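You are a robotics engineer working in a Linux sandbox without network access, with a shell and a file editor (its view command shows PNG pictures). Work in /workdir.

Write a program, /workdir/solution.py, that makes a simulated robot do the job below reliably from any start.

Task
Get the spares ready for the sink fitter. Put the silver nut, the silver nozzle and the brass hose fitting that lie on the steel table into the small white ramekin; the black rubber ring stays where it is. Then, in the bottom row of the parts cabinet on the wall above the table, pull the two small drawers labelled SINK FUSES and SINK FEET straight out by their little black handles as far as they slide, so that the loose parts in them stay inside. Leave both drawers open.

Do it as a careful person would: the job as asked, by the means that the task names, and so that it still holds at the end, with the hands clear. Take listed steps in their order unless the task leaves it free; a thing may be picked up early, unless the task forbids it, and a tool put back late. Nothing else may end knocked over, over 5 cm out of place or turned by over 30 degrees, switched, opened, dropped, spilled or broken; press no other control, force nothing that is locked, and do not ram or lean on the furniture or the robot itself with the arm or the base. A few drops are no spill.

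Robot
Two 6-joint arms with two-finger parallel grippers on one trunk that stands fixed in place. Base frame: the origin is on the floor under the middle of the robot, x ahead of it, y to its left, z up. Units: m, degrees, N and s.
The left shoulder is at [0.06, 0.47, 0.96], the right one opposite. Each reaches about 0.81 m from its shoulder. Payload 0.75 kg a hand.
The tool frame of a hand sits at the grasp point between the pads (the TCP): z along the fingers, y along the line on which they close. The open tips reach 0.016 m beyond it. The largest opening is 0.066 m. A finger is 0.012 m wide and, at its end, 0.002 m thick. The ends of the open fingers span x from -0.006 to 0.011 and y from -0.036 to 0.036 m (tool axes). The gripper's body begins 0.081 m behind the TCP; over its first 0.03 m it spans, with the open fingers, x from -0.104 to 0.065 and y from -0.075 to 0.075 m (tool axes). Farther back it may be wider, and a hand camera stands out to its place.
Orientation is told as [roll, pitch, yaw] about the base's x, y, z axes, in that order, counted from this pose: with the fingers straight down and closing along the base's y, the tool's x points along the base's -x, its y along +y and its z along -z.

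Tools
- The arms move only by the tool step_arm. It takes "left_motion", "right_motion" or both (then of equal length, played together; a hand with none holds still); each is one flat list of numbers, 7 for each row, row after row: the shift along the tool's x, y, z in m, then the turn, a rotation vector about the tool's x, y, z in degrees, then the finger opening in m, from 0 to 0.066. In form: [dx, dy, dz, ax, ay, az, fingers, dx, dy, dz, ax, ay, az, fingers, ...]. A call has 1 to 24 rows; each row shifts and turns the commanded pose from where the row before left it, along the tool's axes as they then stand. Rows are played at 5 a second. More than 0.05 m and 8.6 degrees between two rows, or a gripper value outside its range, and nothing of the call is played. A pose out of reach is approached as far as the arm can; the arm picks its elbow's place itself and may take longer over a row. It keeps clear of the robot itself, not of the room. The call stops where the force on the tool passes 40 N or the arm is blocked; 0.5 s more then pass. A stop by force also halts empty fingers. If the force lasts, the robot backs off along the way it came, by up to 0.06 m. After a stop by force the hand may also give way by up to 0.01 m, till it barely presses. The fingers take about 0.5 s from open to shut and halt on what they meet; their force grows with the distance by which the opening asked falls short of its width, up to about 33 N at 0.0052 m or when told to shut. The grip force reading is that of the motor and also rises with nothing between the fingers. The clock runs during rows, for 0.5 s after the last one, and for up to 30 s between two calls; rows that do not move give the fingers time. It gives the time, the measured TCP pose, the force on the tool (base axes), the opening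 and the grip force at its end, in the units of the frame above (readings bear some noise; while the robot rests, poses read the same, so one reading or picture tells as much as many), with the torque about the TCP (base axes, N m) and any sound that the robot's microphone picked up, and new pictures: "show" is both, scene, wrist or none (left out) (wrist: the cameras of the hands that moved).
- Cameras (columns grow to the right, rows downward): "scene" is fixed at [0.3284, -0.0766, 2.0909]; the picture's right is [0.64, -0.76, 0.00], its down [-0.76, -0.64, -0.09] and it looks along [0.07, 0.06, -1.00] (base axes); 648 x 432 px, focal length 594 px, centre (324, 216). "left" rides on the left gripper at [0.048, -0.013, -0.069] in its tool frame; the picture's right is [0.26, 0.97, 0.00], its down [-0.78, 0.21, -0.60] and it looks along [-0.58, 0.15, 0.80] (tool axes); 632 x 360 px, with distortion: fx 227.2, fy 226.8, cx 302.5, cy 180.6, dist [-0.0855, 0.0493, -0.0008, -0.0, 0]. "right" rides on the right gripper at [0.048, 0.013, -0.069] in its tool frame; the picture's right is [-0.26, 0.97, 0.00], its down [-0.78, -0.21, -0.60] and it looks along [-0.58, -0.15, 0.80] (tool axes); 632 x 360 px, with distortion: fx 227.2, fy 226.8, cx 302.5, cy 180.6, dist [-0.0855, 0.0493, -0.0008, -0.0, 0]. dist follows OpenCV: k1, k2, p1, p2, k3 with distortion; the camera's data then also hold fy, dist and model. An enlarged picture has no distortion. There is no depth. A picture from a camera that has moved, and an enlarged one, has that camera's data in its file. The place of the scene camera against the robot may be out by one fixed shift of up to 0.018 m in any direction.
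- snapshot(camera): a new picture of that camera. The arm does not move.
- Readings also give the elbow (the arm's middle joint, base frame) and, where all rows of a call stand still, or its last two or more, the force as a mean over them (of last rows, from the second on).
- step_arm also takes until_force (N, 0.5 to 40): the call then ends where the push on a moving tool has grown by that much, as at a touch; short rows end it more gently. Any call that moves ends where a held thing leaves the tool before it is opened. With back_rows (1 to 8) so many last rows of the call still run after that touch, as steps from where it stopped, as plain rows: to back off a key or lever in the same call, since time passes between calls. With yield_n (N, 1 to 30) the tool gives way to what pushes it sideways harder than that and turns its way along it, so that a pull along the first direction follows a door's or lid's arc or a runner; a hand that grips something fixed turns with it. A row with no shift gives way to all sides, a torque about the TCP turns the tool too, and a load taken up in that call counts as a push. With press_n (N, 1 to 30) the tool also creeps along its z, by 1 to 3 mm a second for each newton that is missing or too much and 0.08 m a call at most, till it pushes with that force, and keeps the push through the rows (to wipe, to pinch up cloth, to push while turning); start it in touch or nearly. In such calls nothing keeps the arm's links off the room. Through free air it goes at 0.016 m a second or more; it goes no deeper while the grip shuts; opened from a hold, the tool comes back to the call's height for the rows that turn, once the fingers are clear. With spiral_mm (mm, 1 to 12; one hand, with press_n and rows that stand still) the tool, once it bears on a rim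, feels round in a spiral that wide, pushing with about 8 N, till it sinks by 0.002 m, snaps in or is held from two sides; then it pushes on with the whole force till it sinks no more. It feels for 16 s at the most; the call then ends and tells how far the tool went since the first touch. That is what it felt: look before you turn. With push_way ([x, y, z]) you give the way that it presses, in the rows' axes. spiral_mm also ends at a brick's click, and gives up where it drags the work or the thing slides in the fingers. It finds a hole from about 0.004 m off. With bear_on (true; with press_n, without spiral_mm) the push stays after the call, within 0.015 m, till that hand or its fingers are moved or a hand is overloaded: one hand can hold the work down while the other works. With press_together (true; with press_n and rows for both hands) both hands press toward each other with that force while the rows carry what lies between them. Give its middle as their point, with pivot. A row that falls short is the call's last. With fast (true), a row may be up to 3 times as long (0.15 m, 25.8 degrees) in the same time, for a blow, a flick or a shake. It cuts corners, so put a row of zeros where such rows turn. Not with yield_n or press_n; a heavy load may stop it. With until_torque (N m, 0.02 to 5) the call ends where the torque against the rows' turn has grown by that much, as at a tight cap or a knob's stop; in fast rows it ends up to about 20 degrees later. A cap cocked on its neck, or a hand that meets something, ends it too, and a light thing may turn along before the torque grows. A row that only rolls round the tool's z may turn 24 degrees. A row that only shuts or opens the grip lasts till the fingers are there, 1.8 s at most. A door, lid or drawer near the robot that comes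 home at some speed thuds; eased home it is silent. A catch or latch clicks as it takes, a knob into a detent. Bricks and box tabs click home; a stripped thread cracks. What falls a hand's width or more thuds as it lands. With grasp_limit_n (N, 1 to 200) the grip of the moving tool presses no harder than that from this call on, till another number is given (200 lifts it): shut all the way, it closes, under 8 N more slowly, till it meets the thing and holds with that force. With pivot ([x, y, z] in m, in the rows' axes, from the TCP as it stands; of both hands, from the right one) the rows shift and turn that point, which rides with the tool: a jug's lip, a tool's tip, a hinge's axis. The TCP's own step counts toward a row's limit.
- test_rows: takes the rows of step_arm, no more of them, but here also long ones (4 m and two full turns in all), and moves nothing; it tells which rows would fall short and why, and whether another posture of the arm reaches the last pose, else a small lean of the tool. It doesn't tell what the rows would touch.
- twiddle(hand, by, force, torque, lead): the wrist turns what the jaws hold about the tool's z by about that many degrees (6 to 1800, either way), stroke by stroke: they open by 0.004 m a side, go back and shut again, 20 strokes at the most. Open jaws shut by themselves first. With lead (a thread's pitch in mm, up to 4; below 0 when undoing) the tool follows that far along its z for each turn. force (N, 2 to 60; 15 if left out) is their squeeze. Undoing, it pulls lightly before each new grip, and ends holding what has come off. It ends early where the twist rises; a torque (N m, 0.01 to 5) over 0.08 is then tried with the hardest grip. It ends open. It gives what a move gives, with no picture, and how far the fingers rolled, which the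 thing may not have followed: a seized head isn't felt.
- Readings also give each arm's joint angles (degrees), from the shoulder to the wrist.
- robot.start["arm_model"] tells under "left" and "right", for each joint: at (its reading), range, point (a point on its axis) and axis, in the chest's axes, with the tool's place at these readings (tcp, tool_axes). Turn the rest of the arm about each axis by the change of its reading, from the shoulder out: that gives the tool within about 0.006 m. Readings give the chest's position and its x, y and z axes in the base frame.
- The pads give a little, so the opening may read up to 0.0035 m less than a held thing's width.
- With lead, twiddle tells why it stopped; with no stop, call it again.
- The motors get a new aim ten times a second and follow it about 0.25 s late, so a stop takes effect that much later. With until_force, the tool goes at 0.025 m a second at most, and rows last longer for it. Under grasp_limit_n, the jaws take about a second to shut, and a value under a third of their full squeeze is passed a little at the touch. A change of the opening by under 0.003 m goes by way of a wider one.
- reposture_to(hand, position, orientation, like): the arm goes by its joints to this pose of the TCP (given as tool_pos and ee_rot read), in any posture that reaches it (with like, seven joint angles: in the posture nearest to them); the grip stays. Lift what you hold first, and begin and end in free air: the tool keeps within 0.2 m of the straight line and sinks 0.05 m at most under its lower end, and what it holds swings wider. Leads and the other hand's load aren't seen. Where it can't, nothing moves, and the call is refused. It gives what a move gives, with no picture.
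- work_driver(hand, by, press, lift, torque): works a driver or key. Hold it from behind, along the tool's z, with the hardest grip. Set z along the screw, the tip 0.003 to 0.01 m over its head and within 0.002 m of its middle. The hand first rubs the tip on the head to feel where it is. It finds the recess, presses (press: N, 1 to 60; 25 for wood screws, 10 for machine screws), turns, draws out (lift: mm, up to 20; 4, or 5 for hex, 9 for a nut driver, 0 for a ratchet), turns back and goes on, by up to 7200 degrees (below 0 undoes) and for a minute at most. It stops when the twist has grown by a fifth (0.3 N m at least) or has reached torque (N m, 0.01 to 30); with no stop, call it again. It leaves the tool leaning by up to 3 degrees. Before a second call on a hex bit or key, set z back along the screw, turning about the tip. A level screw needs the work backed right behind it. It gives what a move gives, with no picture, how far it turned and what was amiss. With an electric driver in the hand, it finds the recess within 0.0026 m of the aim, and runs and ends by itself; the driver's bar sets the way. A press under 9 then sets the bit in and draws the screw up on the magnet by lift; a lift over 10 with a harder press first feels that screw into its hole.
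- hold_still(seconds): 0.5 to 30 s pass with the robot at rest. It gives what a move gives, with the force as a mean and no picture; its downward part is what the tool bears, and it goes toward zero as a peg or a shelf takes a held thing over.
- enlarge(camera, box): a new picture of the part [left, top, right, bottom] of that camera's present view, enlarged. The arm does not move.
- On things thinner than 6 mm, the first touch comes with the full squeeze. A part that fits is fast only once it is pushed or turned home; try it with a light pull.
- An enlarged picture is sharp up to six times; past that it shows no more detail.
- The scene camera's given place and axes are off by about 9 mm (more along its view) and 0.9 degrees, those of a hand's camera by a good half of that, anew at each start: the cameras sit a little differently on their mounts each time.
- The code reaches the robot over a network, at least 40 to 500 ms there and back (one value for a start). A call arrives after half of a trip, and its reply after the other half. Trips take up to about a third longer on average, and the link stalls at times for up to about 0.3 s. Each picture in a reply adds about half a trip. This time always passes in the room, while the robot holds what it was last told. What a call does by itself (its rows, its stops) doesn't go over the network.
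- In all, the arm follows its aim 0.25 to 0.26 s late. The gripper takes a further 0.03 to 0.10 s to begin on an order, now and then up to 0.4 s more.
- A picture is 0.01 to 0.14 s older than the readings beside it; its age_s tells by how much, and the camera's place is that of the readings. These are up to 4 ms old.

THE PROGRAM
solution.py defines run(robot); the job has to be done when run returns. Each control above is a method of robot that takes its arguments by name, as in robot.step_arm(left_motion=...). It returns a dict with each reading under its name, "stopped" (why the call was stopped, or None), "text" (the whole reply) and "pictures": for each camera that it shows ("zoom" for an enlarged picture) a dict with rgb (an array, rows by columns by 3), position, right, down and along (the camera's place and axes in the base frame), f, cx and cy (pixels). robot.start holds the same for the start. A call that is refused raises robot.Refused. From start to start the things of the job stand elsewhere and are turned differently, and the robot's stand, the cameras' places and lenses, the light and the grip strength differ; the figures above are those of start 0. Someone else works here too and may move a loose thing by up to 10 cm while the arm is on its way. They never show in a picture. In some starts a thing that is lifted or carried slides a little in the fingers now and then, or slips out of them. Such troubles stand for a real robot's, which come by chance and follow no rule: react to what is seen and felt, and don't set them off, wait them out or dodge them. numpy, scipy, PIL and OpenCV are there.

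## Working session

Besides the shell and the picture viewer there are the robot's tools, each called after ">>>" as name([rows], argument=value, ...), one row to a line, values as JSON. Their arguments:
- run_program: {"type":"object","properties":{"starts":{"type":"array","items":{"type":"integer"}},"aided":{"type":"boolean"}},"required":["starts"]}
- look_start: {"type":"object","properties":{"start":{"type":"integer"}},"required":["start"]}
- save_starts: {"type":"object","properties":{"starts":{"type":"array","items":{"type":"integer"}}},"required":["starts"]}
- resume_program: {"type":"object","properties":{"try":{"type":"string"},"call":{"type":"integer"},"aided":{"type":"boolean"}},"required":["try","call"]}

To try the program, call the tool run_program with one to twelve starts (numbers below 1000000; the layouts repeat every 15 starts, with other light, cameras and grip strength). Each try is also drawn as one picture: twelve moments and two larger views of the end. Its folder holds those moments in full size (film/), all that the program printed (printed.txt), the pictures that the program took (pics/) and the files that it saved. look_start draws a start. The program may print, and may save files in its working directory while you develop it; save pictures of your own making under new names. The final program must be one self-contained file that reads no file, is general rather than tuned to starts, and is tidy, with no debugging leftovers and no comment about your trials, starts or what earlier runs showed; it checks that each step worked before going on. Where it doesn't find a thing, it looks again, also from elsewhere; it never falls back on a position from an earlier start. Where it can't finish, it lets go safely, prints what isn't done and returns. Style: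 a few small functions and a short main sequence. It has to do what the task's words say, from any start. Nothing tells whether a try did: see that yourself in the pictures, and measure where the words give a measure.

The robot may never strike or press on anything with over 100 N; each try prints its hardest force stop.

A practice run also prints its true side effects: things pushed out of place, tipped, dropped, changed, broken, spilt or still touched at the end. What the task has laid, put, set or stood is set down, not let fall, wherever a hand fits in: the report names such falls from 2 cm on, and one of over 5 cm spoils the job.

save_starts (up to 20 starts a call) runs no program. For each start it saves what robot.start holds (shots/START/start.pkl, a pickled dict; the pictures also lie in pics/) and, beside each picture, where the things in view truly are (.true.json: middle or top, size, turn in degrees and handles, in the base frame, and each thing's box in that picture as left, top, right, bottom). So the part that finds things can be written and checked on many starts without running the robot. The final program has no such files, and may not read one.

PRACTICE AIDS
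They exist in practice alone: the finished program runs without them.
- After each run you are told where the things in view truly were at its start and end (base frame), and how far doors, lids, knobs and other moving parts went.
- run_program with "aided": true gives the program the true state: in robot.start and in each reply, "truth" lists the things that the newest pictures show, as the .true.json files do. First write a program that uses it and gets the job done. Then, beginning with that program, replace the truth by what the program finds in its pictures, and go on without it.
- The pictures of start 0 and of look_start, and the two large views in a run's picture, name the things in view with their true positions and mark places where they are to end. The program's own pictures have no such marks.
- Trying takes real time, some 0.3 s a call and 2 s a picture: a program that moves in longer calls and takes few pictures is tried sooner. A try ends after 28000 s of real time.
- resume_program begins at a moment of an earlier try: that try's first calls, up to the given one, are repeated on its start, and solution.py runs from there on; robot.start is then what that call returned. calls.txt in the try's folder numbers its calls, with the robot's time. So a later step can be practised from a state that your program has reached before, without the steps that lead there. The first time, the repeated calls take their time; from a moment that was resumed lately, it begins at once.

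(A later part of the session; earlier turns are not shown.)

```bash
cd /workdir/dev; cat p4_job.py
```

```text
# ---------------------------------------------------------------- the parts

# How high over the table the fingertips grip an upright part, with a shallow and with a steep hand.
GRIP_HEIGHTS = {"nut": (0.0105, 0.0105), "nozzle": (0.0165, 0.013), "hose fitting": (0.0265, 0.0225)}
JAWS = 0.046
RIM = TABLE_Z + SHAPES["ramekin"].height
GRAIN = {**dict.fromkeys(SHAPES, 0.0003), "ramekin": 0.0006}


def find(arm, name, place, reach):
    """The best fit of a thing, however it may lie, within reach of a place. Half out of view, it scores nothing."""
    shape, grain, fits = SHAPES[name], GRAIN[name], [NO_FIT]
    view = arm.look(place, shape.height + reach)
    tilt = min(250 * reach, 10)
    leeway = np.diag([reach, reach, min(reach, 0.025), *np.radians([tilt, tilt, 13])])
    for way in ("upright", "fallen") if name in PARTS else ("upright",):
        guesses = [shape.resting(place, turn) for turn in shape.turns(way)]
        tries = int(1.5e6 * reach / len(guesses) ** 0.5)
        for fit in best_of((view.fit(shape, pose, leeway, grain, 4 * grain, tries) for pose in guesses), 6):
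            fit = view.fit(shape, fit.pose, view.leeway(fit.pose[:3, 3], 0.003, 0.008, 4, 13), grain, grain)
            shown = view.shows(apply(fit.pose, shape.hull)).mean()
            if shown > 0.3 and arm.world.off_table(fit.pose[:3, 3]) < 0.02 and right_colour(view, name, fit.pose):
                fits.append(fit if shown > 0.75 else fit._replace(score=0))
    return best_of(fits)[0]


def track(arm, name, pose, reach, tilt):
    """The fit of a thing close to where the hand expects it."""
    shape, grain = SHAPES[name], GRAIN[name]
    view = arm.look(apply(pose, shape.middle), shape.height + reach)
    leeway = np.diag([reach, reach, reach, *np.radians([tilt, tilt, 13])])
    return view.fit(shape, pose, leeway, grain, 3 * grain, 20000, 20, toll=0.04)


def steer_by(arm, name, fit):
    """Learn from a fit of a thing on the table how far off the hand truly is."""
    shape, place = SHAPES[name], arm.world.middle(name)
    arm.world.things[name] = known = shape.resting(place, standing(fit.pose))
    turns = [1, 1, 0] if upright(known) else [0, 0, 0]
    arm.take_bearing(fit.pose @ frame(shape.middle), known @ frame(shape.middle), turns)


def spot(arm, name, reach):
    """Steer by a thing if the hand camera sees it about where it is thought to be. True if so."""
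    place = arm.world.middle(name)
    near = find(arm, name, place, reach)
    there = near.score > 0.5 or near.score > max(0.36, find(arm, name, place, 0.06).score - 0.08)
    if there:
        steer_by(arm, name, near)
    return there


def close_in(arm, name, goal, within, reach):
    """Go to a pose beside a thing. True if the picture agrees that the hand is there."""
    arm.settle(goal, within)
    arm.pause()
    fit = track(arm, name, arm.world.things[name], reach, 3)
    if fit.score < 0.27:
        raise Trouble(f"lost sight of the {name}")
    steer_by(arm, name, fit)
    return length((goal - arm.pose)[:3, 3]) < within + 0.0005


def hand_turns(arm, place):
    """The ways in which a hand might point at a place."""
    x, y, _ = place - SHOULDER[arm.side]
    headings, pitches = np.meshgrid(np.degrees(np.arctan2(y, x)) + np.arange(-60, 61, 10), np.arange(25, 90, 5))
    return pointing(headings.ravel(), pitches.ravel())


def ease(arm, poses, opening, skip=()):
    """How well an arm can take each pose: with room about it, a bent elbow and an untwisted wrist."""
    q = arm.joints(poses)
    value, able = np.full(len(q), -np.inf), reachable(q) & (q[:, 4] > 0.2)
    if able.any():
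        q, gap = q[able], arm.clearance(q[able], opening, skip)
        comfort = np.interp(q[:, 2], [0, 0.47, 0.6], [-9.4, 1.4, 1.8]) - 0.2 * abs(q[:, 3]) - 0.15 * abs(q[:, 5])
        value[able] = np.where(gap > 0.001, 150 * np.minimum(gap, 0.005) + comfort, -np.inf)
    return value


def ramekin_pitch(arm):
    """The steepest pitch at which an arm reaches into the ramekin with ease."""
    place = arm.world.middle("ramekin") if "ramekin" in arm.world.things else arm.world.room[:3, 3] + TABLE_Z * UP
    turns = hand_turns(arm, place)
    value = ease(arm, frame(place + 0.01 * turns[:, :, 2] * [1, 1, 0], turns), 0.02, skip=SHAPES) - 0.5 * turns[:, 2, 2]
    return pitch_of(turns[value.argmax()])


def plan_grip(arm, name, pose):
    """The worth of an arm's best grip on a part that lies so, and the tool's pose for it.

    The grip is as deep, and as steep, as the way into the ramekin allows, and leaves the camera's view free.
    """
    place, pitch = apply(pose, SHAPES[name].middle), np.clip(ramekin_pitch(arm), 0.6, 1.2)
    turns = hand_turns(arm, place)
    corner = [*place[:2], TABLE_Z + (np.interp(pitch, [0.7, 1.1], GRIP_HEIGHTS[name]) if upright(pose) else 0.003)]
    grips = frame(corner + 0.002 * np.cross(turns[:, :, 1], UP), turns) @ frame(-FINGER_CORNER)
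    ways = [grips, grips @ frame(-0.03 * UP), grips @ frame(-0.06 * UP), frame(0.04 * UP) @ grips]
    sight = arm.world.gaps(np.linspace(place, apply(ways[1], arm.lens.eye), 12)[2:], [name]).min(0)
    value = np.min([ease(arm, way, JAWS, [name]) for way in ways], 0)
    value += 100 * np.minimum(sight - 0.01, 0) - abs(pitch_of(turns) - pitch)
    if not upright(pose):
        along = abs(turns[:, :, 1] @ pose[:3, 2])
        value -= 4 * np.minimum(along, np.arccos(along) + 0.3)
    return value.max(), grips[value.argmax()]


def plan_look(arm, place, tried=()):
    """The worth and the pose of a steep look at a place, past the fingers; each try is from a new, farther spot."""
    side = arm.lens.eye[1]
    spots = np.array([[x, y, 0.1 + 0.03 * len(tried)] for x, y in ((0, 5 * side), (0.02, -7 * side))])
    poses = (frame(place, hand_turns(arm, place))[:, None] @ frame(-spots)).reshape(-1, 4, 4)
    value = np.minimum(ease(arm, poses, arm.grip), ease(arm, frame(-0.015 * UP) @ poses, arm.grip))
    value -= 2 * abs(pitch_of(poses) - 1.15) + sum(3 * (length((poses - pose)[:, :3, 3]) < 0.06) for pose in tried)
    if arm.load:
        value -= 20 * np.maximum(arm.world.off_table(poses[:, :3, 3]), -0.08)
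    return value.max(), poses[value.argmax()]


def face(arm, name):
    """Go to where the hand camera sees a thing, and sees it where the scene camera does."""
    world, reach, tried = arm.world, 0.02 if arm.bearings else 0.04, []
    for _ in range(3):
        place = world.middle(name)
        worth, pose = plan_look(arm, place, tried)
        if worth == -np.inf:
            raise Trouble(f"the {arm.side} arm has no view of the {name}")
        arm.travel(pose)
        if spot(arm, name, reach):
            return
        arm.rest()
        seen = world.survey([thing for thing in SHAPES if not arm.load or thing != arm.load[0]])
        if name not in seen:
            world.things.pop(name)
        if name not in world.things:
            break
        if length(world.middle(name) - place) < 0.008:
            reach, tried = 0.05, tried + [pose]
    raise Trouble(f"the {name} is no longer where it was")


def pick_up(arm, name):
    world, shape = arm.world, SHAPES[name]
    arm.fingers(JAWS)
    face(arm, name)
    worth, grip = plan_grip(arm, name, world.things[name])
    if worth == -np.inf:
        raise Trouble(f"the {arm.side} arm has no grip on the {name}")
    arm.travel(grip @ frame(-0.06 * UP))
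    close_in(arm, name, grip @ frame(-0.06 * UP), 0.008, 0.016)
    close_in(arm, name, grip @ frame(-0.025 * UP), 0.004, 0.008)
    any(close_in(arm, name, grip, 0.0015, 0.004) for _ in range(4))
    held = np.linalg.inv(arm.pose) @ world.things[name]
    arm.fingers(0)
    if arm.width < 0.007:
        arm.fingers(JAWS)
        raise Trouble(f"the fingers missed the {name}")
    arm.load = name, frame([0, -apply(held, shape.middle)[1], 0]) @ held
    del world.things[name]
    world.stowed.pop(name, None)
    arm.glide(frame(0.04 * UP) @ arm.pose)


def check_load(arm):
    """See whether the part has slid in the fingers."""
    name, held = arm.load
    fit = track(arm, name, arm.pose @ held, 0.01, 25)
    if fit.score > 0.33:
        arm.load = name, np.linalg.inv(arm.pose) @ fit.pose


def holding_over(load, places, turns, level):
    """Tool poses that hold a load's middle over these places, with its lowest point on a level."""
    name, held = load
    places = places - turns @ apply(held, SHAPES[name].middle)
    places[..., 2] = level - (turns[..., 2, :] @ apply(held, SHAPES[name].hull).T).min(-1)
    return frame(places, turns)


def free_slots(world, name):
    """Places in the ramekin and their worth for a part: clear of the others, and leaving room for the next."""
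    radius, grid = SHAPES[name].radius, np.mgrid[-0.024:0.025:0.004, -0.024:0.025:0.004, 0:1].reshape(3, -1).T
    grid = grid[length(grid) < 0.034 - radius]
    gaps = np.full(len(grid), 0.02)
    for place, inner, outer, _ in world.tubes(skip=["ramekin"]):
        gaps = np.minimum(gaps, length((world.middle("ramekin") + grid - place)[:, :2]) - outer)
    spare = np.minimum(gaps, length(grid - grid[:, None]) - radius).max(1) * (len(world.stowed) < len(PARTS) - 1)
    return world.middle("ramekin") + grid, 150 * (np.minimum(gaps - radius - 0.005, 0) + spare - spare.max())


def rise_to_clear(world, poses, balls):
    """By how much each pose has to be raised till the balls that it carries are clear of all things."""
    points, margins, rise = spread_out(poses, balls[:, :3]), balls[:, 3] + 0.002, np.zeros(len(poses))
    for place, inner, outer, top in world.tubes():
        out = length(points[..., :2] - place[:2])
        over = (out > inner - margins) & (out < outer + margins)
        rise = np.maximum(rise, (over * (top + margins - points[..., 2])).max(1))
    return rise


def plan_release(arm, load, width):
    """The worth and the pose of the best hold for letting go of a load: low in the ramekin, and upright."""
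    (name, held), balls, plans = load, hand_balls(width + 0.006, load), []
    slots, worth = free_slots(arm.world, name)
    for turn in hand_turns(arm, arm.world.middle("ramekin")):
        poses = holding_over(load, slots, turn, FLOOR_Z + 0.001)
        falls = rise_to_clear(arm.world, poses, balls)
        tilt = np.arccos(np.clip(turn[2] @ held[:3, 2], -1, 1))
        value = worth - 90 * falls - 300 * np.maximum(falls - 0.016, 0) - min(tilt, 0.8) ** 2
        plans += [(value[k], frame(falls[k] * UP) @ poses[k]) for k in np.argsort(-value)[:4]]
    value, poses = map(np.array, zip(*plans))
    value += np.minimum(ease(arm, poses, width, SHAPES), ease(arm, frame(0.05 * UP) @ poses, width, SHAPES))
    return value.max(), poses[value.argmax()]


def release_pose(arm):
    worth, pose = plan_release(arm, arm.load, arm.width)
    if worth == -np.inf:
        raise Trouble(f"the {arm.side} arm can't reach into the ramekin")
    return pose


def over_rim(arm, pose):
    """A release pose, raised till the load hangs just over the rim, and drawn in from the ramekin's wall."""
    place = 0.3 * arm.world.middle("ramekin") + 0.7 * apply(pose @ arm.load[1], SHAPES[arm.load[0]].middle)
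    return holding_over(arm.load, place, pose[:3, :3], RIM + 0.012)


def let_go(arm):
    """Open the fingers a little and lift them clear."""
    (name, held), arm.load = arm.load, None
    arm.world.note(name, arm.pose @ held)
    arm.fingers(arm.width + 0.009)
    arm.glide(frame(0.05 * UP) @ arm.pose, 0.008)


def put_in_ramekin(arm):
    """Carry the load low to the ramekin, lower it and let go; if it is held up on the way down, try again."""
    for short in (0.01, 0.01, 0.02):
        arm.travel(over_rim(arm, release_pose(arm)))
        fit = track(arm, "ramekin", arm.world.things["ramekin"], 0.012, 3)
        if fit.score > 0.48:
            steer_by(arm, "ramekin", fit)
        else:
            face(arm, "ramekin")
        check_load(arm)
        goal = release_pose(arm)
        arm.travel(over_rim(arm, goal))
        close_in(arm, "ramekin", over_rim(arm, goal), 0.005, 0.01)
        arm.lower(goal)
        if (arm.pose - goal)[2, 3] < short:
            return let_go(arm)
        arm.glide(over_rim(arm, arm.pose))
    raise Trouble(f"the {arm.load[0]} doesn't go into the ramekin")


def set_down(arm):
    """Set the load on the table, straight below."""
    name, held = arm.load
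    arm.lower(holding_over(arm.load, apply(arm.pose @ held, SHAPES[name].middle), arm.pose[:3, :3], TABLE_Z - 0.004))
    let_go(arm)


def put_on_table(arm, origin, taker):
    """Set the load down on a free place near its origin, where the taker has a good grip on it."""
    world, (name, _) = arm.world, arm.load
    arm.glide(frame(0.04 * UP) @ arm.pose)
    check_load(arm)
    held = arm.load[1]
    turns = hand_turns(arm, origin)
    tilts = np.arccos(np.clip(turns[:, 2] @ held[:3, 2], -1, 1))
    best = -np.inf, None
    for place in world.places(0.03, 0.05):
        if world.gaps(place[None] + 0.04 * UP)[0] > 0.035:
            poses = holding_over(arm.load, place, turns, TABLE_Z)
            value = np.minimum(ease(arm, poses, JAWS), ease(arm, frame(0.04 * UP) @ poses, JAWS)) - 4 * tilts
            if value.max() > -np.inf:
                pose = poses[value.argmax()]
                worth = value.max() - 3 * length(place - origin) + plan_grip(taker, name, pose @ held)[0]
                best = max(best, (worth, pose), key=lambda plan: plan[0])
    if best[1] is None:
        raise Trouble(f"no place for the {name}")
    arm.travel(frame(0.04 * UP) @ best[1])
    set_down(arm)


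def scout(arms, name):
    """Look for a thing with the hand cameras, first where the scene camera can't see, and tell it from the others."""
    world = arms[0].world
    for place in sorted(world.places(0.1, 0.05), key=world.in_sight):
        plans = {arm: plan_look(arm, place) for arm in arms}
        other, arm = sorted(arms, key=lambda arm: plans[arm][0])
        if plans[arm][0] > -np.inf:
            other.rest()
            arm.travel(plans[arm][1])
            fit = find(arm, name, place, 0.06)
            middle = apply(fit.pose, SHAPES[name].middle)
            rivals = (find(arm, rival, middle, 0.025) for rival in ("ring", *PARTS) if rival != name)
            if fit.score > 0.42 and all(rival.merit < fit.merit for rival in rivals):
                return world.note(name, fit.pose)
    raise Trouble(f"the {name} is nowhere to be seen")


def fetch(arms, name):
    """Take a part to the ramekin or, if no arm reaches both, to where the other arm can fetch it."""
    world = arms[0].world
    for thing in ("ramekin", name):
        if thing not in world.things:
            scout(arms, thing)
    if name not in world.things:
        return
    origin, pose = world.middle(name), world.things[name]
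    grips = {arm: plan_grip(arm, name, pose) for arm in arms}
    releases = {arm: plan_release(arm, (name, np.linalg.inv(grips[arm][1]) @ pose), 0.014)[0] for arm in arms}
    relay = max(releases.values()) - 2
    worths = {arm: grips[arm][0] + max(releases[arm], relay) for arm in arms}
    other, arm = sorted(arms, key=worths.get)
    if worths[arm] == -np.inf:
        raise Trouble(f"the {name} or the ramekin is out of reach")
    other.rest()
    with arm.on_trial():
        if releases[arm] > relay:    # sight the ramekin first, so that the part can go there straight and low
            arm.fingers(0.01)
            face(arm, "ramekin")
        pick_up(arm, name)
    try:
        if releases[arm] > relay:
            put_in_ramekin(arm)
    finally:
        if arm.load:
            put_on_table(arm, origin, max(arms, key=releases.get))


def stand_clear(arms):
    """Let go of whatever is held, and bring both arms to rest."""
    for arm in arms:
        if arm.load:
            set_down(arm)
        arm.rest()


def stow_parts(arms):
    """Fetch the parts in turn till the scene camera shows none of them left out of the ramekin."""
    world, tries = arms[0].world, dict.fromkeys(PARTS, 5)
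    while True:
        stand_clear(arms)
        world.survey()
        name = max(world.left_out(), key=tries.get, default=None)
        if not name or tries[name] <= 0:
            return
        tries[name] -= 2 if world.missing(name) else 1
        attempt(fetch, arms, name)


# ---------------------------------------------------------------- the drawers

SWING = 110    # degrees that the hand turns for each metre of pull, which keeps the elbow bent


def handle_grip(world, column, back=0.0, out=0.0):
    """The tool's pose for a handle, from below and from the right; or that pose drawn back and out from the wall."""
    pulled = world.pulled.get(column, 0)
    turn = rot("XZX", [-25, 35 + SWING * pulled, 90])
    return world.room @ frame(handle_place(column, 0, pulled + out), turn) @ frame([-0.003, 0, -0.006 - back])


def fronts_in_view(world, view, column):
    """The shape of the shut drawers that a view shows, from a column on to the left."""
    places = [handle_place(near, row) for near in range(6)[column:column + 3] for row in range(4)
              if row or near not in world.pulled]
    shown = [place for place, point in zip(places, apply(world.room, places))
             if view.shows(point) and not world.hidden(point, view.eye)]
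    return drawer_fronts(shown or places, 0.004)


def sight_cabinet(arm, column, reach, tilt):
    """Learn where the hand truly is from the shut drawers that its camera has in view."""
    world = arm.world
    handle = apply(world.room, handle_place(column))
    view = arm.look(handle, 0.3)
    shape, turns = fronts_in_view(world, view, column), np.radians(tilt) * np.eye(3)
    lever = view.outline(shape, world.room)[0].mean(0) - arm.pose[:3, 3]
    leeway = np.block([[reach * np.eye(3), 0 * turns], [np.cross(turns, lever), turns]])
    fit = view.fit(shape, world.room, leeway, 0.001, 0.004, int(4e6 * reach), 25)
    fit = view.fit(shape, fit.pose, view.leeway(handle, 0.006, 0.01, 3, 3), 0.0006, 0.0015)
    if fit.score < 0.38:
        raise Trouble("the drawer fronts were not made out")
    handle = frame(handle_place(column, 0, world.pulled.get(column, 0)))
    arm.take_bearing(fit.pose @ handle, world.room @ handle, [1, 1, 1])


def find_corner(arm, out):
    """Get the hand's bearing at the cabinet. The drawers look alike, but none lies right of its corner or below it."""
    world = arm.world
    arm.travel(handle_grip(world, 0, 0.06, out))
    sight_cabinet(arm, 0, 0.075, 14)
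    for cell in ((-1, 0), (0, -1)):
        place = apply(world.room, handle_place(*cell))
        view = arm.look(place, 0.3)
        shape = drawer_fronts([handle_place(*cell)], 0.002)
        if view.fit(shape, world.room, view.leeway(place, 0.004, 0.004), 0.0006, 0.001).score > 0.4:
            arm.bearings.pop()
            arm.take_bearing(world.room @ frame(handle_place(*cell)), world.room @ frame(handle_place(0)), [1, 1, 1])
    return True


def read_label(arm, column, back):
    """The wanted label that a drawer bears, if any, read from so far back."""
    world = arm.world
    arm.travel(handle_grip(world, column, back, 0.05))
    sight_cabinet(arm, column, 0.03, 6)
    view = arm.look(apply(world.room, handle_place(column, 0.35, FRONT)), 0.06)
    misfit, label = min((label_misfit(view, world.room, handle_place(column), label), label) for label in LABELS)
    return label if misfit < 0.36 else None


def find_drawers(arm):
    """Go along the bottom row, as far as the arm reaches, till the wanted labels are found. Gives their columns."""
    columns = {}
    arm.fingers(OPEN)
    for out, back in ((0.1, 0.06), (0.13, 0.1), (0.08, 0.03)):
        if len(columns) < len(LABELS) and attempt(find_corner, arm, out):
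            for column in range(6):
                if len(columns) < len(LABELS) and reachable(arm.joints(handle_grip(arm.world, column, back, 0.05))):
                    columns[attempt(read_label, arm, column, back)] = column
                    columns.pop(None, None)
    return columns


def grip_handle(arm, column):
    world = arm.world
    arm.travel(handle_grip(world, column, 0.06, 0.05))
    sight_cabinet(arm, column, 0.025, 5)
    for back, out, within in ((0.03, 0.01, 0.004), (0, 0, 0.003)):
        arm.settle(handle_grip(world, column, back, out), within)
        sight_cabinet(arm, column, 0.012, 3)
    arm.settle(handle_grip(world, column), 0.002)
    arm.fingers(0)
    if arm.width < 0.003:
        raise Trouble("the fingers missed the handle")


def draw_out(arm, column):
    """Pull slowly along the runners, stretch by stretch, and then in small steps. True if it felt the stop."""
    world, out = arm.world, arm.world.room[:3, 1]
    shut = arm.pose[:3, 3] @ out - world.pulled.setdefault(column, 0)
    stuck = False
    while not stuck and arm.width > 0.003 and world.pulled[column] < TRAVEL + 0.02:
        before = world.pulled[column]
        step = np.clip(TRAVEL - 0.005 - before, 0.006, 0.035)
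        if step > 0.012:
            arm.relax()
        arm.glide(frame(step * out) @ arm.pose @ frame([0, 0, 0], rot("y", SWING * step)), step / 7)
        world.pulled[column] = arm.pose[:3, 3] @ out - shut
        stuck = world.pulled[column] < before + 0.003
    arm.relax()
    return stuck and arm.width > 0.003


def see_drawer(arm, column):
    """Look whether a drawer is about as far out as the hand felt, and else believe the picture."""
    world = arm.world
    sight_cabinet(arm, column, 0.02, 4)
    view = arm.look(apply(world.room, handle_place(column)), 0.3)
    shape = drawer_fronts([handle_place(column)], 0.001)
    slide = np.c_[[[0.004], [0.01], [0.004]] * world.room[:3, :3].T, np.zeros((3, 3))]
    guesses = [world.room @ frame([0, out, 0]) for out in np.arange(0, 0.15, 0.015)]
    fit, = best_of(view.fit(shape, pose, slide, 0.0006, 0.002) for pose in guesses)
    seen = min((np.linalg.inv(world.room) @ fit.pose)[1, 3], TRAVEL)
    if fit.score > 0.35 and abs(seen - world.pulled[column]) > 0.018:
        world.pulled[column] = seen


def pull_drawer(arm, column):
    """True if the drawer has come to its stop and stays there."""
    arm.fingers(0.032)
    try:
        grip_handle(arm, column)
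        at_stop = draw_out(arm, column)
    finally:
        arm.fingers(0.032)
        arm.glide(arm.pose @ frame(-0.05 * UP))
    see_drawer(arm, column)
    return at_stop and arm.world.pulled[column] > TRAVEL - 0.007


def open_drawers(arm):
    """Pull the drawers from left to right, since the hand comes from the right. Gives the labels of the open ones."""
    columns = find_drawers(arm)
    return [label for label in sorted(columns, key=columns.get, reverse=True)
            if any(attempt(pull_drawer, arm, columns[label]) for _ in range(6))]


# ---------------------------------------------------------------- the job

def attempt(step, *arguments):
    """Gives what a step gives; if it runs into trouble, says so and gives None."""
    try:
        return step(*arguments)
    except Trouble as trouble:
        print(trouble)


def run(robot):
    world = attempt(World, robot)
    if not world:
        print("Not done: the parts are not in the ramekin and the drawers are shut.")
        return
    arms = [Arm(side, world) for side in ("right", "left")]
    attempt(stow_parts, arms)
    attempt(stand_clear, arms)
    opened = [] if arms[0].load else attempt(open_drawers, arms[0]) or []
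    attempt(stand_clear, arms)
    undone = [f"the {name} is not in the ramekin" for name in world.left_out()]
    undone += [f"{label} is not fully open" for label in LABELS if label not in opened]
    print("Not done: " + "; ".join(undone) + "." if undone else "All done.")
```

```bash
cd /workdir/dev; cat p3_arm.py; ls ../runs | tail -5; ls ../runs/031*
```

```text
# ---------------------------------------------------------------- moving

def hand_balls(opening, load):
    if not load:
        return gripper_balls(opening)
    hull = apply(load[1], SHAPES[load[0]].hull[::3])
    return np.r_[gripper_balls(opening), np.c_[hull, np.zeros(len(hull))]]


class Arm:
    """One arm. Its goals are true tool poses; it learns from its camera how far its readings are off them."""

    def __init__(self, side, world):
        self.side, self.world, self.robot = side, world, world.robot
        self.read(self.robot.start)
        self.aim, self.grip = self.reading, OPEN
        self.sag, self.slack = np.zeros(6), np.zeros(6)
        self.offsets, self.shift, self.bearings = np.zeros(6), np.zeros(3), []
        self.lens = View(self.robot.start["pictures"][side], np.linalg.inv(self.reading))
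        self.mount = NO_FIT
        self.load = None    # the name of the part in the hand and its pose in the tool frame

    def order(self, control, **arguments):
        """Call a control of the robot and take in its readings."""
        try:
            reply = getattr(self.robot, control)(**arguments)
        except self.robot.Refused as refusal:
            raise Trouble(f"{control} was refused: {refusal}")
        self.read(reply)
        return reply

    def read(self, reply):
        turn = rot("xyz", reply[self.side + "_ee_rot"]) @ np.diag([-1.0, 1, -1])
        self.reading, self.width = frame(reply[self.side + "_tool_pos"], turn), reply[self.side + "_grip_width"]

    def true(self, q):
        """Where the elbow and the tool truly are when the joints read so."""
        elbow, tool = forward(self.side, q + self.offsets)
        return elbow + self.shift, frame(self.shift) @ tool

    @property
    def angles(self):
        return inverse(self.side, self.reading)

    @property
    def pose(self):
        return self.true(self.angles)[1]

    def joints(self, poses):
        return inverse(self.side, frame(-self.shift) @ poses) - self.offsets

    def take_bearing(self, seen, known, turns):
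        """Take note that what the hand sees at one pose lies at another, and fit its errors to all such notes.

        `turns` tells about which of the three axes the sighting shows a turn. The newest place is met exactly.
        """
        weights = np.r_[np.full(3, 1 / 0.0025), np.divide(turns, np.radians(1.5))]
        self.bearings.append((self.angles, np.linalg.inv(self.pose) @ seen, known, weights))
        q, in_hand, known, weights = map(np.array, zip(*self.bearings))

        def misses(errors):
            seen = frame(errors[6:]) @ forward(self.side, q + errors[:6])[1] @ in_hand
            twist = Rotation.from_matrix((seen @ np.linalg.inv(known))[:, :3, :3])
            return np.c_[(seen - known)[:, :3, 3], twist.as_rotvec()]

        def residuals(shares):
            return np.r_[(weights * misses(USUAL_ERROR * shares)).ravel(), shares]

        errors = USUAL_ERROR * least_squares(residuals, np.zeros(9), loss="soft_l1").x
        self.offsets, self.shift = errors[:6], errors[6:] - misses(errors)[-1, :3]

    @contextmanager
    def on_trial(self):
        """If a step fails, draw back and forget the bearings taken in it, as they may have been the cause."""
        trusted = self.offsets, self.shift, self.bearings[:]
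        try:
            yield
        except Trouble:
            self.rest()
            self.offsets, self.shift, self.bearings = trusted
            raise

    def clearance(self, q, opening, skip=()):
        """Least gap, for each row of joint angles, between the arm with its load and all else."""
        balls, (elbow, tool) = hand_balls(opening, self.load), self.true(q)
        wrist, upper_arm = apply(tool, -HAND * UP), (elbow + SHOULDER[self.side]) / 2
        links = [np.linspace(elbow, end, 8, axis=1) for end in (wrist, upper_arm)]
        points = np.concatenate([spread_out(tool, balls[:, :3]), *links], 1)
        gaps = np.minimum(self.world.gaps(points, skip), box_gap(points, OTHER_ARM[self.side]))
        return (gaps - np.r_[balls[:, 3], np.full(16, 0.045)]).min(1)

    def play(self, poses):
        """Send the commanded pose through these poses. False if the arm stopped on the way."""
        steps = [self.aim]
        for pose in poses:
            parts = int(max(length((pose - steps[-1])[:3, 3]) / 0.045, degrees_apart(pose, steps[-1]) / 8)) + 1
            steps += list(between(steps[-1], pose, np.arange(1, parts + 1) / parts))
        for first in range(1, len(steps), 24):
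            rows, aim = [], self.aim
            for pose in steps[first:first + 24]:
                step, aim = np.linalg.inv(aim) @ pose, pose
                rows += [*step[:3, 3], *Rotation.from_matrix(step[:3, :3]).as_rotvec(degrees=True), self.grip]
            reply = self.order("step_arm", **{self.side + "_motion": [float(v) for v in rows]})
            stopped = reply["stopped"] or "short" in reply["text"]
            self.aim, self.slack = (self.reading, -self.sag) if stopped else (aim, self.slack)
            if self.load and self.width < 0.004:
                (name, _), self.load = self.load, None
                raise Trouble(f"the {name} slipped out of the fingers")
            if stopped:
                return False
        return True

    def follow(self, path, pace):
        """Go along a path of joint angles, the command leading by the joints' sag and friction."""
        reach = length((self.reading[:3, 3] - SHOULDER[self.side])[:2])
        band = np.radians([0.13, 0.45 + 1.05 * reach, 0.3, 0.1, 0.17, 0.05])
        self.sag = np.clip(inverse(self.side, self.aim) - self.angles - self.slack, -0.045, 0.045)
        strides = np.maximum(length(np.diff(forward(self.side, path)[1][:, :3, 3], axis=0)) / pace,
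                             abs(np.diff(path, axis=0)).max(1) / (3.5 * pace))
        way = np.r_[0, np.cumsum(strides + 1e-6)]
        t = np.linspace(0, 1, int(1.2 * way[-1]) + 3)
        q = np.stack([np.interp((t + t * t * (3 - 2 * t)) / 2 * way[-1], way, joint) for joint in path.T], 1)
        commands = []
        for k in range(len(q)):
            ahead = np.clip((q[min(k + 3, len(q) - 1)] - q[k]) / np.radians(0.15), -1, 1) ** 3
            self.slack = self.slack + ahead * band - abs(ahead) * self.slack
            commands.append(q[k] + self.sag + self.slack)
        commands = np.array(commands)
        commands[:, 2] = np.maximum(commands[:, 2], 0.15)
        return self.play(forward(self.side, commands)[1])

    def glide(self, goal, pace=0.012):
        """Go straight to a pose."""
        path = self.joints(between(self.pose, goal, np.linspace(0, 1, 9)))
        if path[:, 2].min() < 0.15 or np.ptp(np.sign(path[:, 4])):
            raise Trouble(f"out of the {self.side} arm's reach")
        return self.follow(path, pace)

    def settle(self, goal, within):
        """Glide to a pose until the readings agree with it."""
        for _ in range(4):
            askew = degrees_apart(goal, self.pose) > 2
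            if length((goal - self.pose)[:3, 3]) < within and not askew:
                return
            if not self.glide(goal if askew else frame(goal[:3, 3], self.pose[:3, :3])):
                break
        if length((goal - self.pose)[:3, 3]) > within + 0.008:
            raise Trouble(f"the {self.side} hand is held up")

    def pause(self):
        """Take back the lead that overcame the joints' friction, so that they don't creep on."""
        aim, self.slack = inverse(self.side, self.aim) - self.slack, np.zeros(6)
        self.play([forward(self.side, aim)[1]])

    def relax(self):
        """Stop pressing on whatever the hand touches."""
        self.slack, self.sag[0] = np.zeros(6), 0    # no weight turns the first joint
        self.play([forward(self.side, self.angles + self.sag)[1]])

    def lower(self, goal):
        """Sink to a pose, or onto what is in the way."""
        self.glide(frame(0.008 * UP) @ goal, 0.008)
        height, before = (self.pose - goal)[2, 3], np.inf
        while 0.003 < height < before - 0.002:
            self.glide(frame(max(height - 0.008, 0) * UP) @ goal, 0.008)
            height, before = (self.pose - goal)[2, 3], height
        self.relax()

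    def fingers(self, opening):
        self.grip = float(np.clip(opening, 0, OPEN))
        self.play([self.aim] * 3)

    def back_off(self):
        """If the arm is close to something, shift the hand the way that gains the most room."""
        if self.clearance(self.angles[None], self.grip)[0] < 0.005:
            steps = 0.01 * unit(np.mgrid[-1:2, -1:2, -1:2].reshape(3, -1).T)
            paths = [self.joints(frame(count * steps) @ self.pose) for count in range(1, 6)]
            room = sum(np.where(reachable(q), self.clearance(q, self.grip), -1) for q in paths)
            self.glide(frame(5 * steps[room.argmax()]) @ self.pose)

    def detour(self, end):
        """A path of joint angles to `end`: the direct one if it is clear, else a short one round by a third posture."""
        start, random = self.angles, np.random.default_rng(0)
        first, last = self.clearance(np.array([start, end]), self.grip)
        best, least_cost, least_gap = None, np.inf, -np.inf
        for spread in [0] + [0.4, 0.2, 0.1, 0.04] * 60:
            via = best[15] + spread * random.normal(size=6) if spread else (start + end) / 2
            if spread and (not reachable(via) or via[4] * end[4] < 0 or via[2] < min(start[2], end[2])):
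                continue
            path = np.r_[np.linspace(start, via, 16), np.linspace(via, end, 16)[1:]]
            way = np.r_[0, np.cumsum(length(np.diff(self.true(path)[1][:, :3, 3], axis=0)))]
            gaps, wanted = self.clearance(path, self.grip), np.minimum(first + 0.2 * way, last + 0.2 * (way[-1] - way))
            tight = (np.minimum(wanted, 0.025) - gaps).max()
            if not spread and tight < 0.002:
                return path
            overlap = max(min(first, last, 0) - gaps.min(), 0)
            cost = tight + 5 * overlap + 0.04 * way[-1] + 0.004 * length(via - (start + end) / 2)
            if cost < least_cost:
                best, least_cost, least_gap = path, cost, gaps.min()
        if least_gap < min(first, last, 0) - 0.01:
            raise Trouble(f"no clear way for the {self.side} arm")
        return best

    def travel(self, goal):
        """Go through free air to a pose, and use the new background to check the camera."""
        end = self.joints(goal)
        if not reachable(end):
            raise Trouble(f"out of the {self.side} arm's reach")
        if end[4] * self.angles[4] < 0:
            self.flip_wrist(np.sign(end[4]))
        for _ in range(4):
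            if self.follow(self.detour(end), 0.022 if self.load else 0.035) or length((goal - self.pose)[:3, 3]) < 0.02:
                return self.calibrate()
        raise Trouble(f"the {self.side} arm keeps being stopped")

    def folded(self, lean, bend, wrist):
        """Joint angles that hold the hand over the robot's own plate, clear of the room."""
        return np.radians([-70 if self.side == "left" else 70, lean, bend, 0, wrist, 0])

    def flip_wrist(self, way):
        """Bend the wrist through straight to its other side: down for the table, up for the drawers."""
        self.travel(self.true(self.folded(-10, 102, -30 * way))[1])
        goal = forward(self.side, self.folded(-10, 102, 30 * way))[1]
        turn = Rotation.from_matrix(goal[:3, :3] @ np.diag([-1.0, 1, -1])).as_euler("xyz", degrees=True)
        like = [70, -21, 0, 113, 0, 30 * way, 0]
        self.order("reposture_to", hand=self.side, position=goal[:3, 3].tolist(), orientation=turn.tolist(), like=like)
        self.aim = goal
        if degrees_apart(goal, self.reading) > 10:
            self.aim = self.reading
            raise Trouble(f"the {self.side} wrist did not come round")

    def rest(self):
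        goal = self.true(self.folded(-16, 107, 74))[1]
        if length((goal - self.pose)[:3, 3]) > 0.04:
            self.back_off()
            self.travel(goal)

    def look(self, point, radius):
        """The hand camera's view of a ball round a point."""
        point, size = apply(np.linalg.inv(self.pose), point), self.lens.size
        half = size / 2 * np.clip(2 * radius * self.lens.f / length(point - self.lens.eye) / size[1], 0.25, 1)
        middle = np.clip(self.lens.project(apply(self.mount.pose, point)), half, size - half)
        box = [int(v) for v in (*middle - half, *middle + half)]
        picture = self.robot.enlarge(camera=self.side, box=box)["pictures"]["zoom"]
        self.reading = View(picture).pose @ np.linalg.inv(self.lens.pose)
        return View(picture, self.pose @ np.linalg.inv(self.reading @ self.mount.pose))

    def calibrate(self):
        """Learn from the fingertips how the camera sits on the hand, unless that is well known."""
        if self.mount.score < 0.9 and self.width > 0.04:
            view = self.look(apply(self.pose, 0.01 * UP), 0.04)
            shape, pose = fingertips(self.width), self.pose
            pose = view.fit(shape, pose, view.leeway(pose[:3, 3], 0.016, 0.02), 0.0003, 0.0012, 60000).pose
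            fit = view.fit(shape, pose, view.leeway(pose[:3, 3], 0.002, 0.004), 0.0003, 0.0003)
            if fit.score > max(self.mount.score, 0.5):
                self.mount = fit._replace(pose=self.mount.pose @ np.linalg.inv(self.pose) @ fit.pose)
031_start630
031_start631
031_start632
031_start633
031_start634
../runs/031_start307:
calls.txt
film
film.png
log.pkl
pics
printed.txt
solution.py
trace.txt

../runs/031_start610:
calls.txt
film
film.png
log.pkl
pics
printed.txt
solution.py
trace.txt

../runs/031_start625:
calls.txt
film
film.png
log.pkl
pics
printed.txt
solution.py
trace.txt

../runs/031_start630:
calls.txt
film
film.png
log.pkl
pics
printed.txt
solution.py
trace.txt

../runs/031_start631:
calls.txt
film
film.png
log.pkl
pics
printed.txt
solution.py
trace.txt

../runs/031_start632:
calls.txt
film
film.png
log.pkl
pics
printed.txt
solution.py
trace.txt

../runs/031_start633:
calls.txt
film
film.png
log.pkl
pics
printed.txt
solution.py
trace.txt

../runs/031_start634:
calls.txt
film
film.png
log.pkl
pics
printed.txt
solution.py
trace.txt
```

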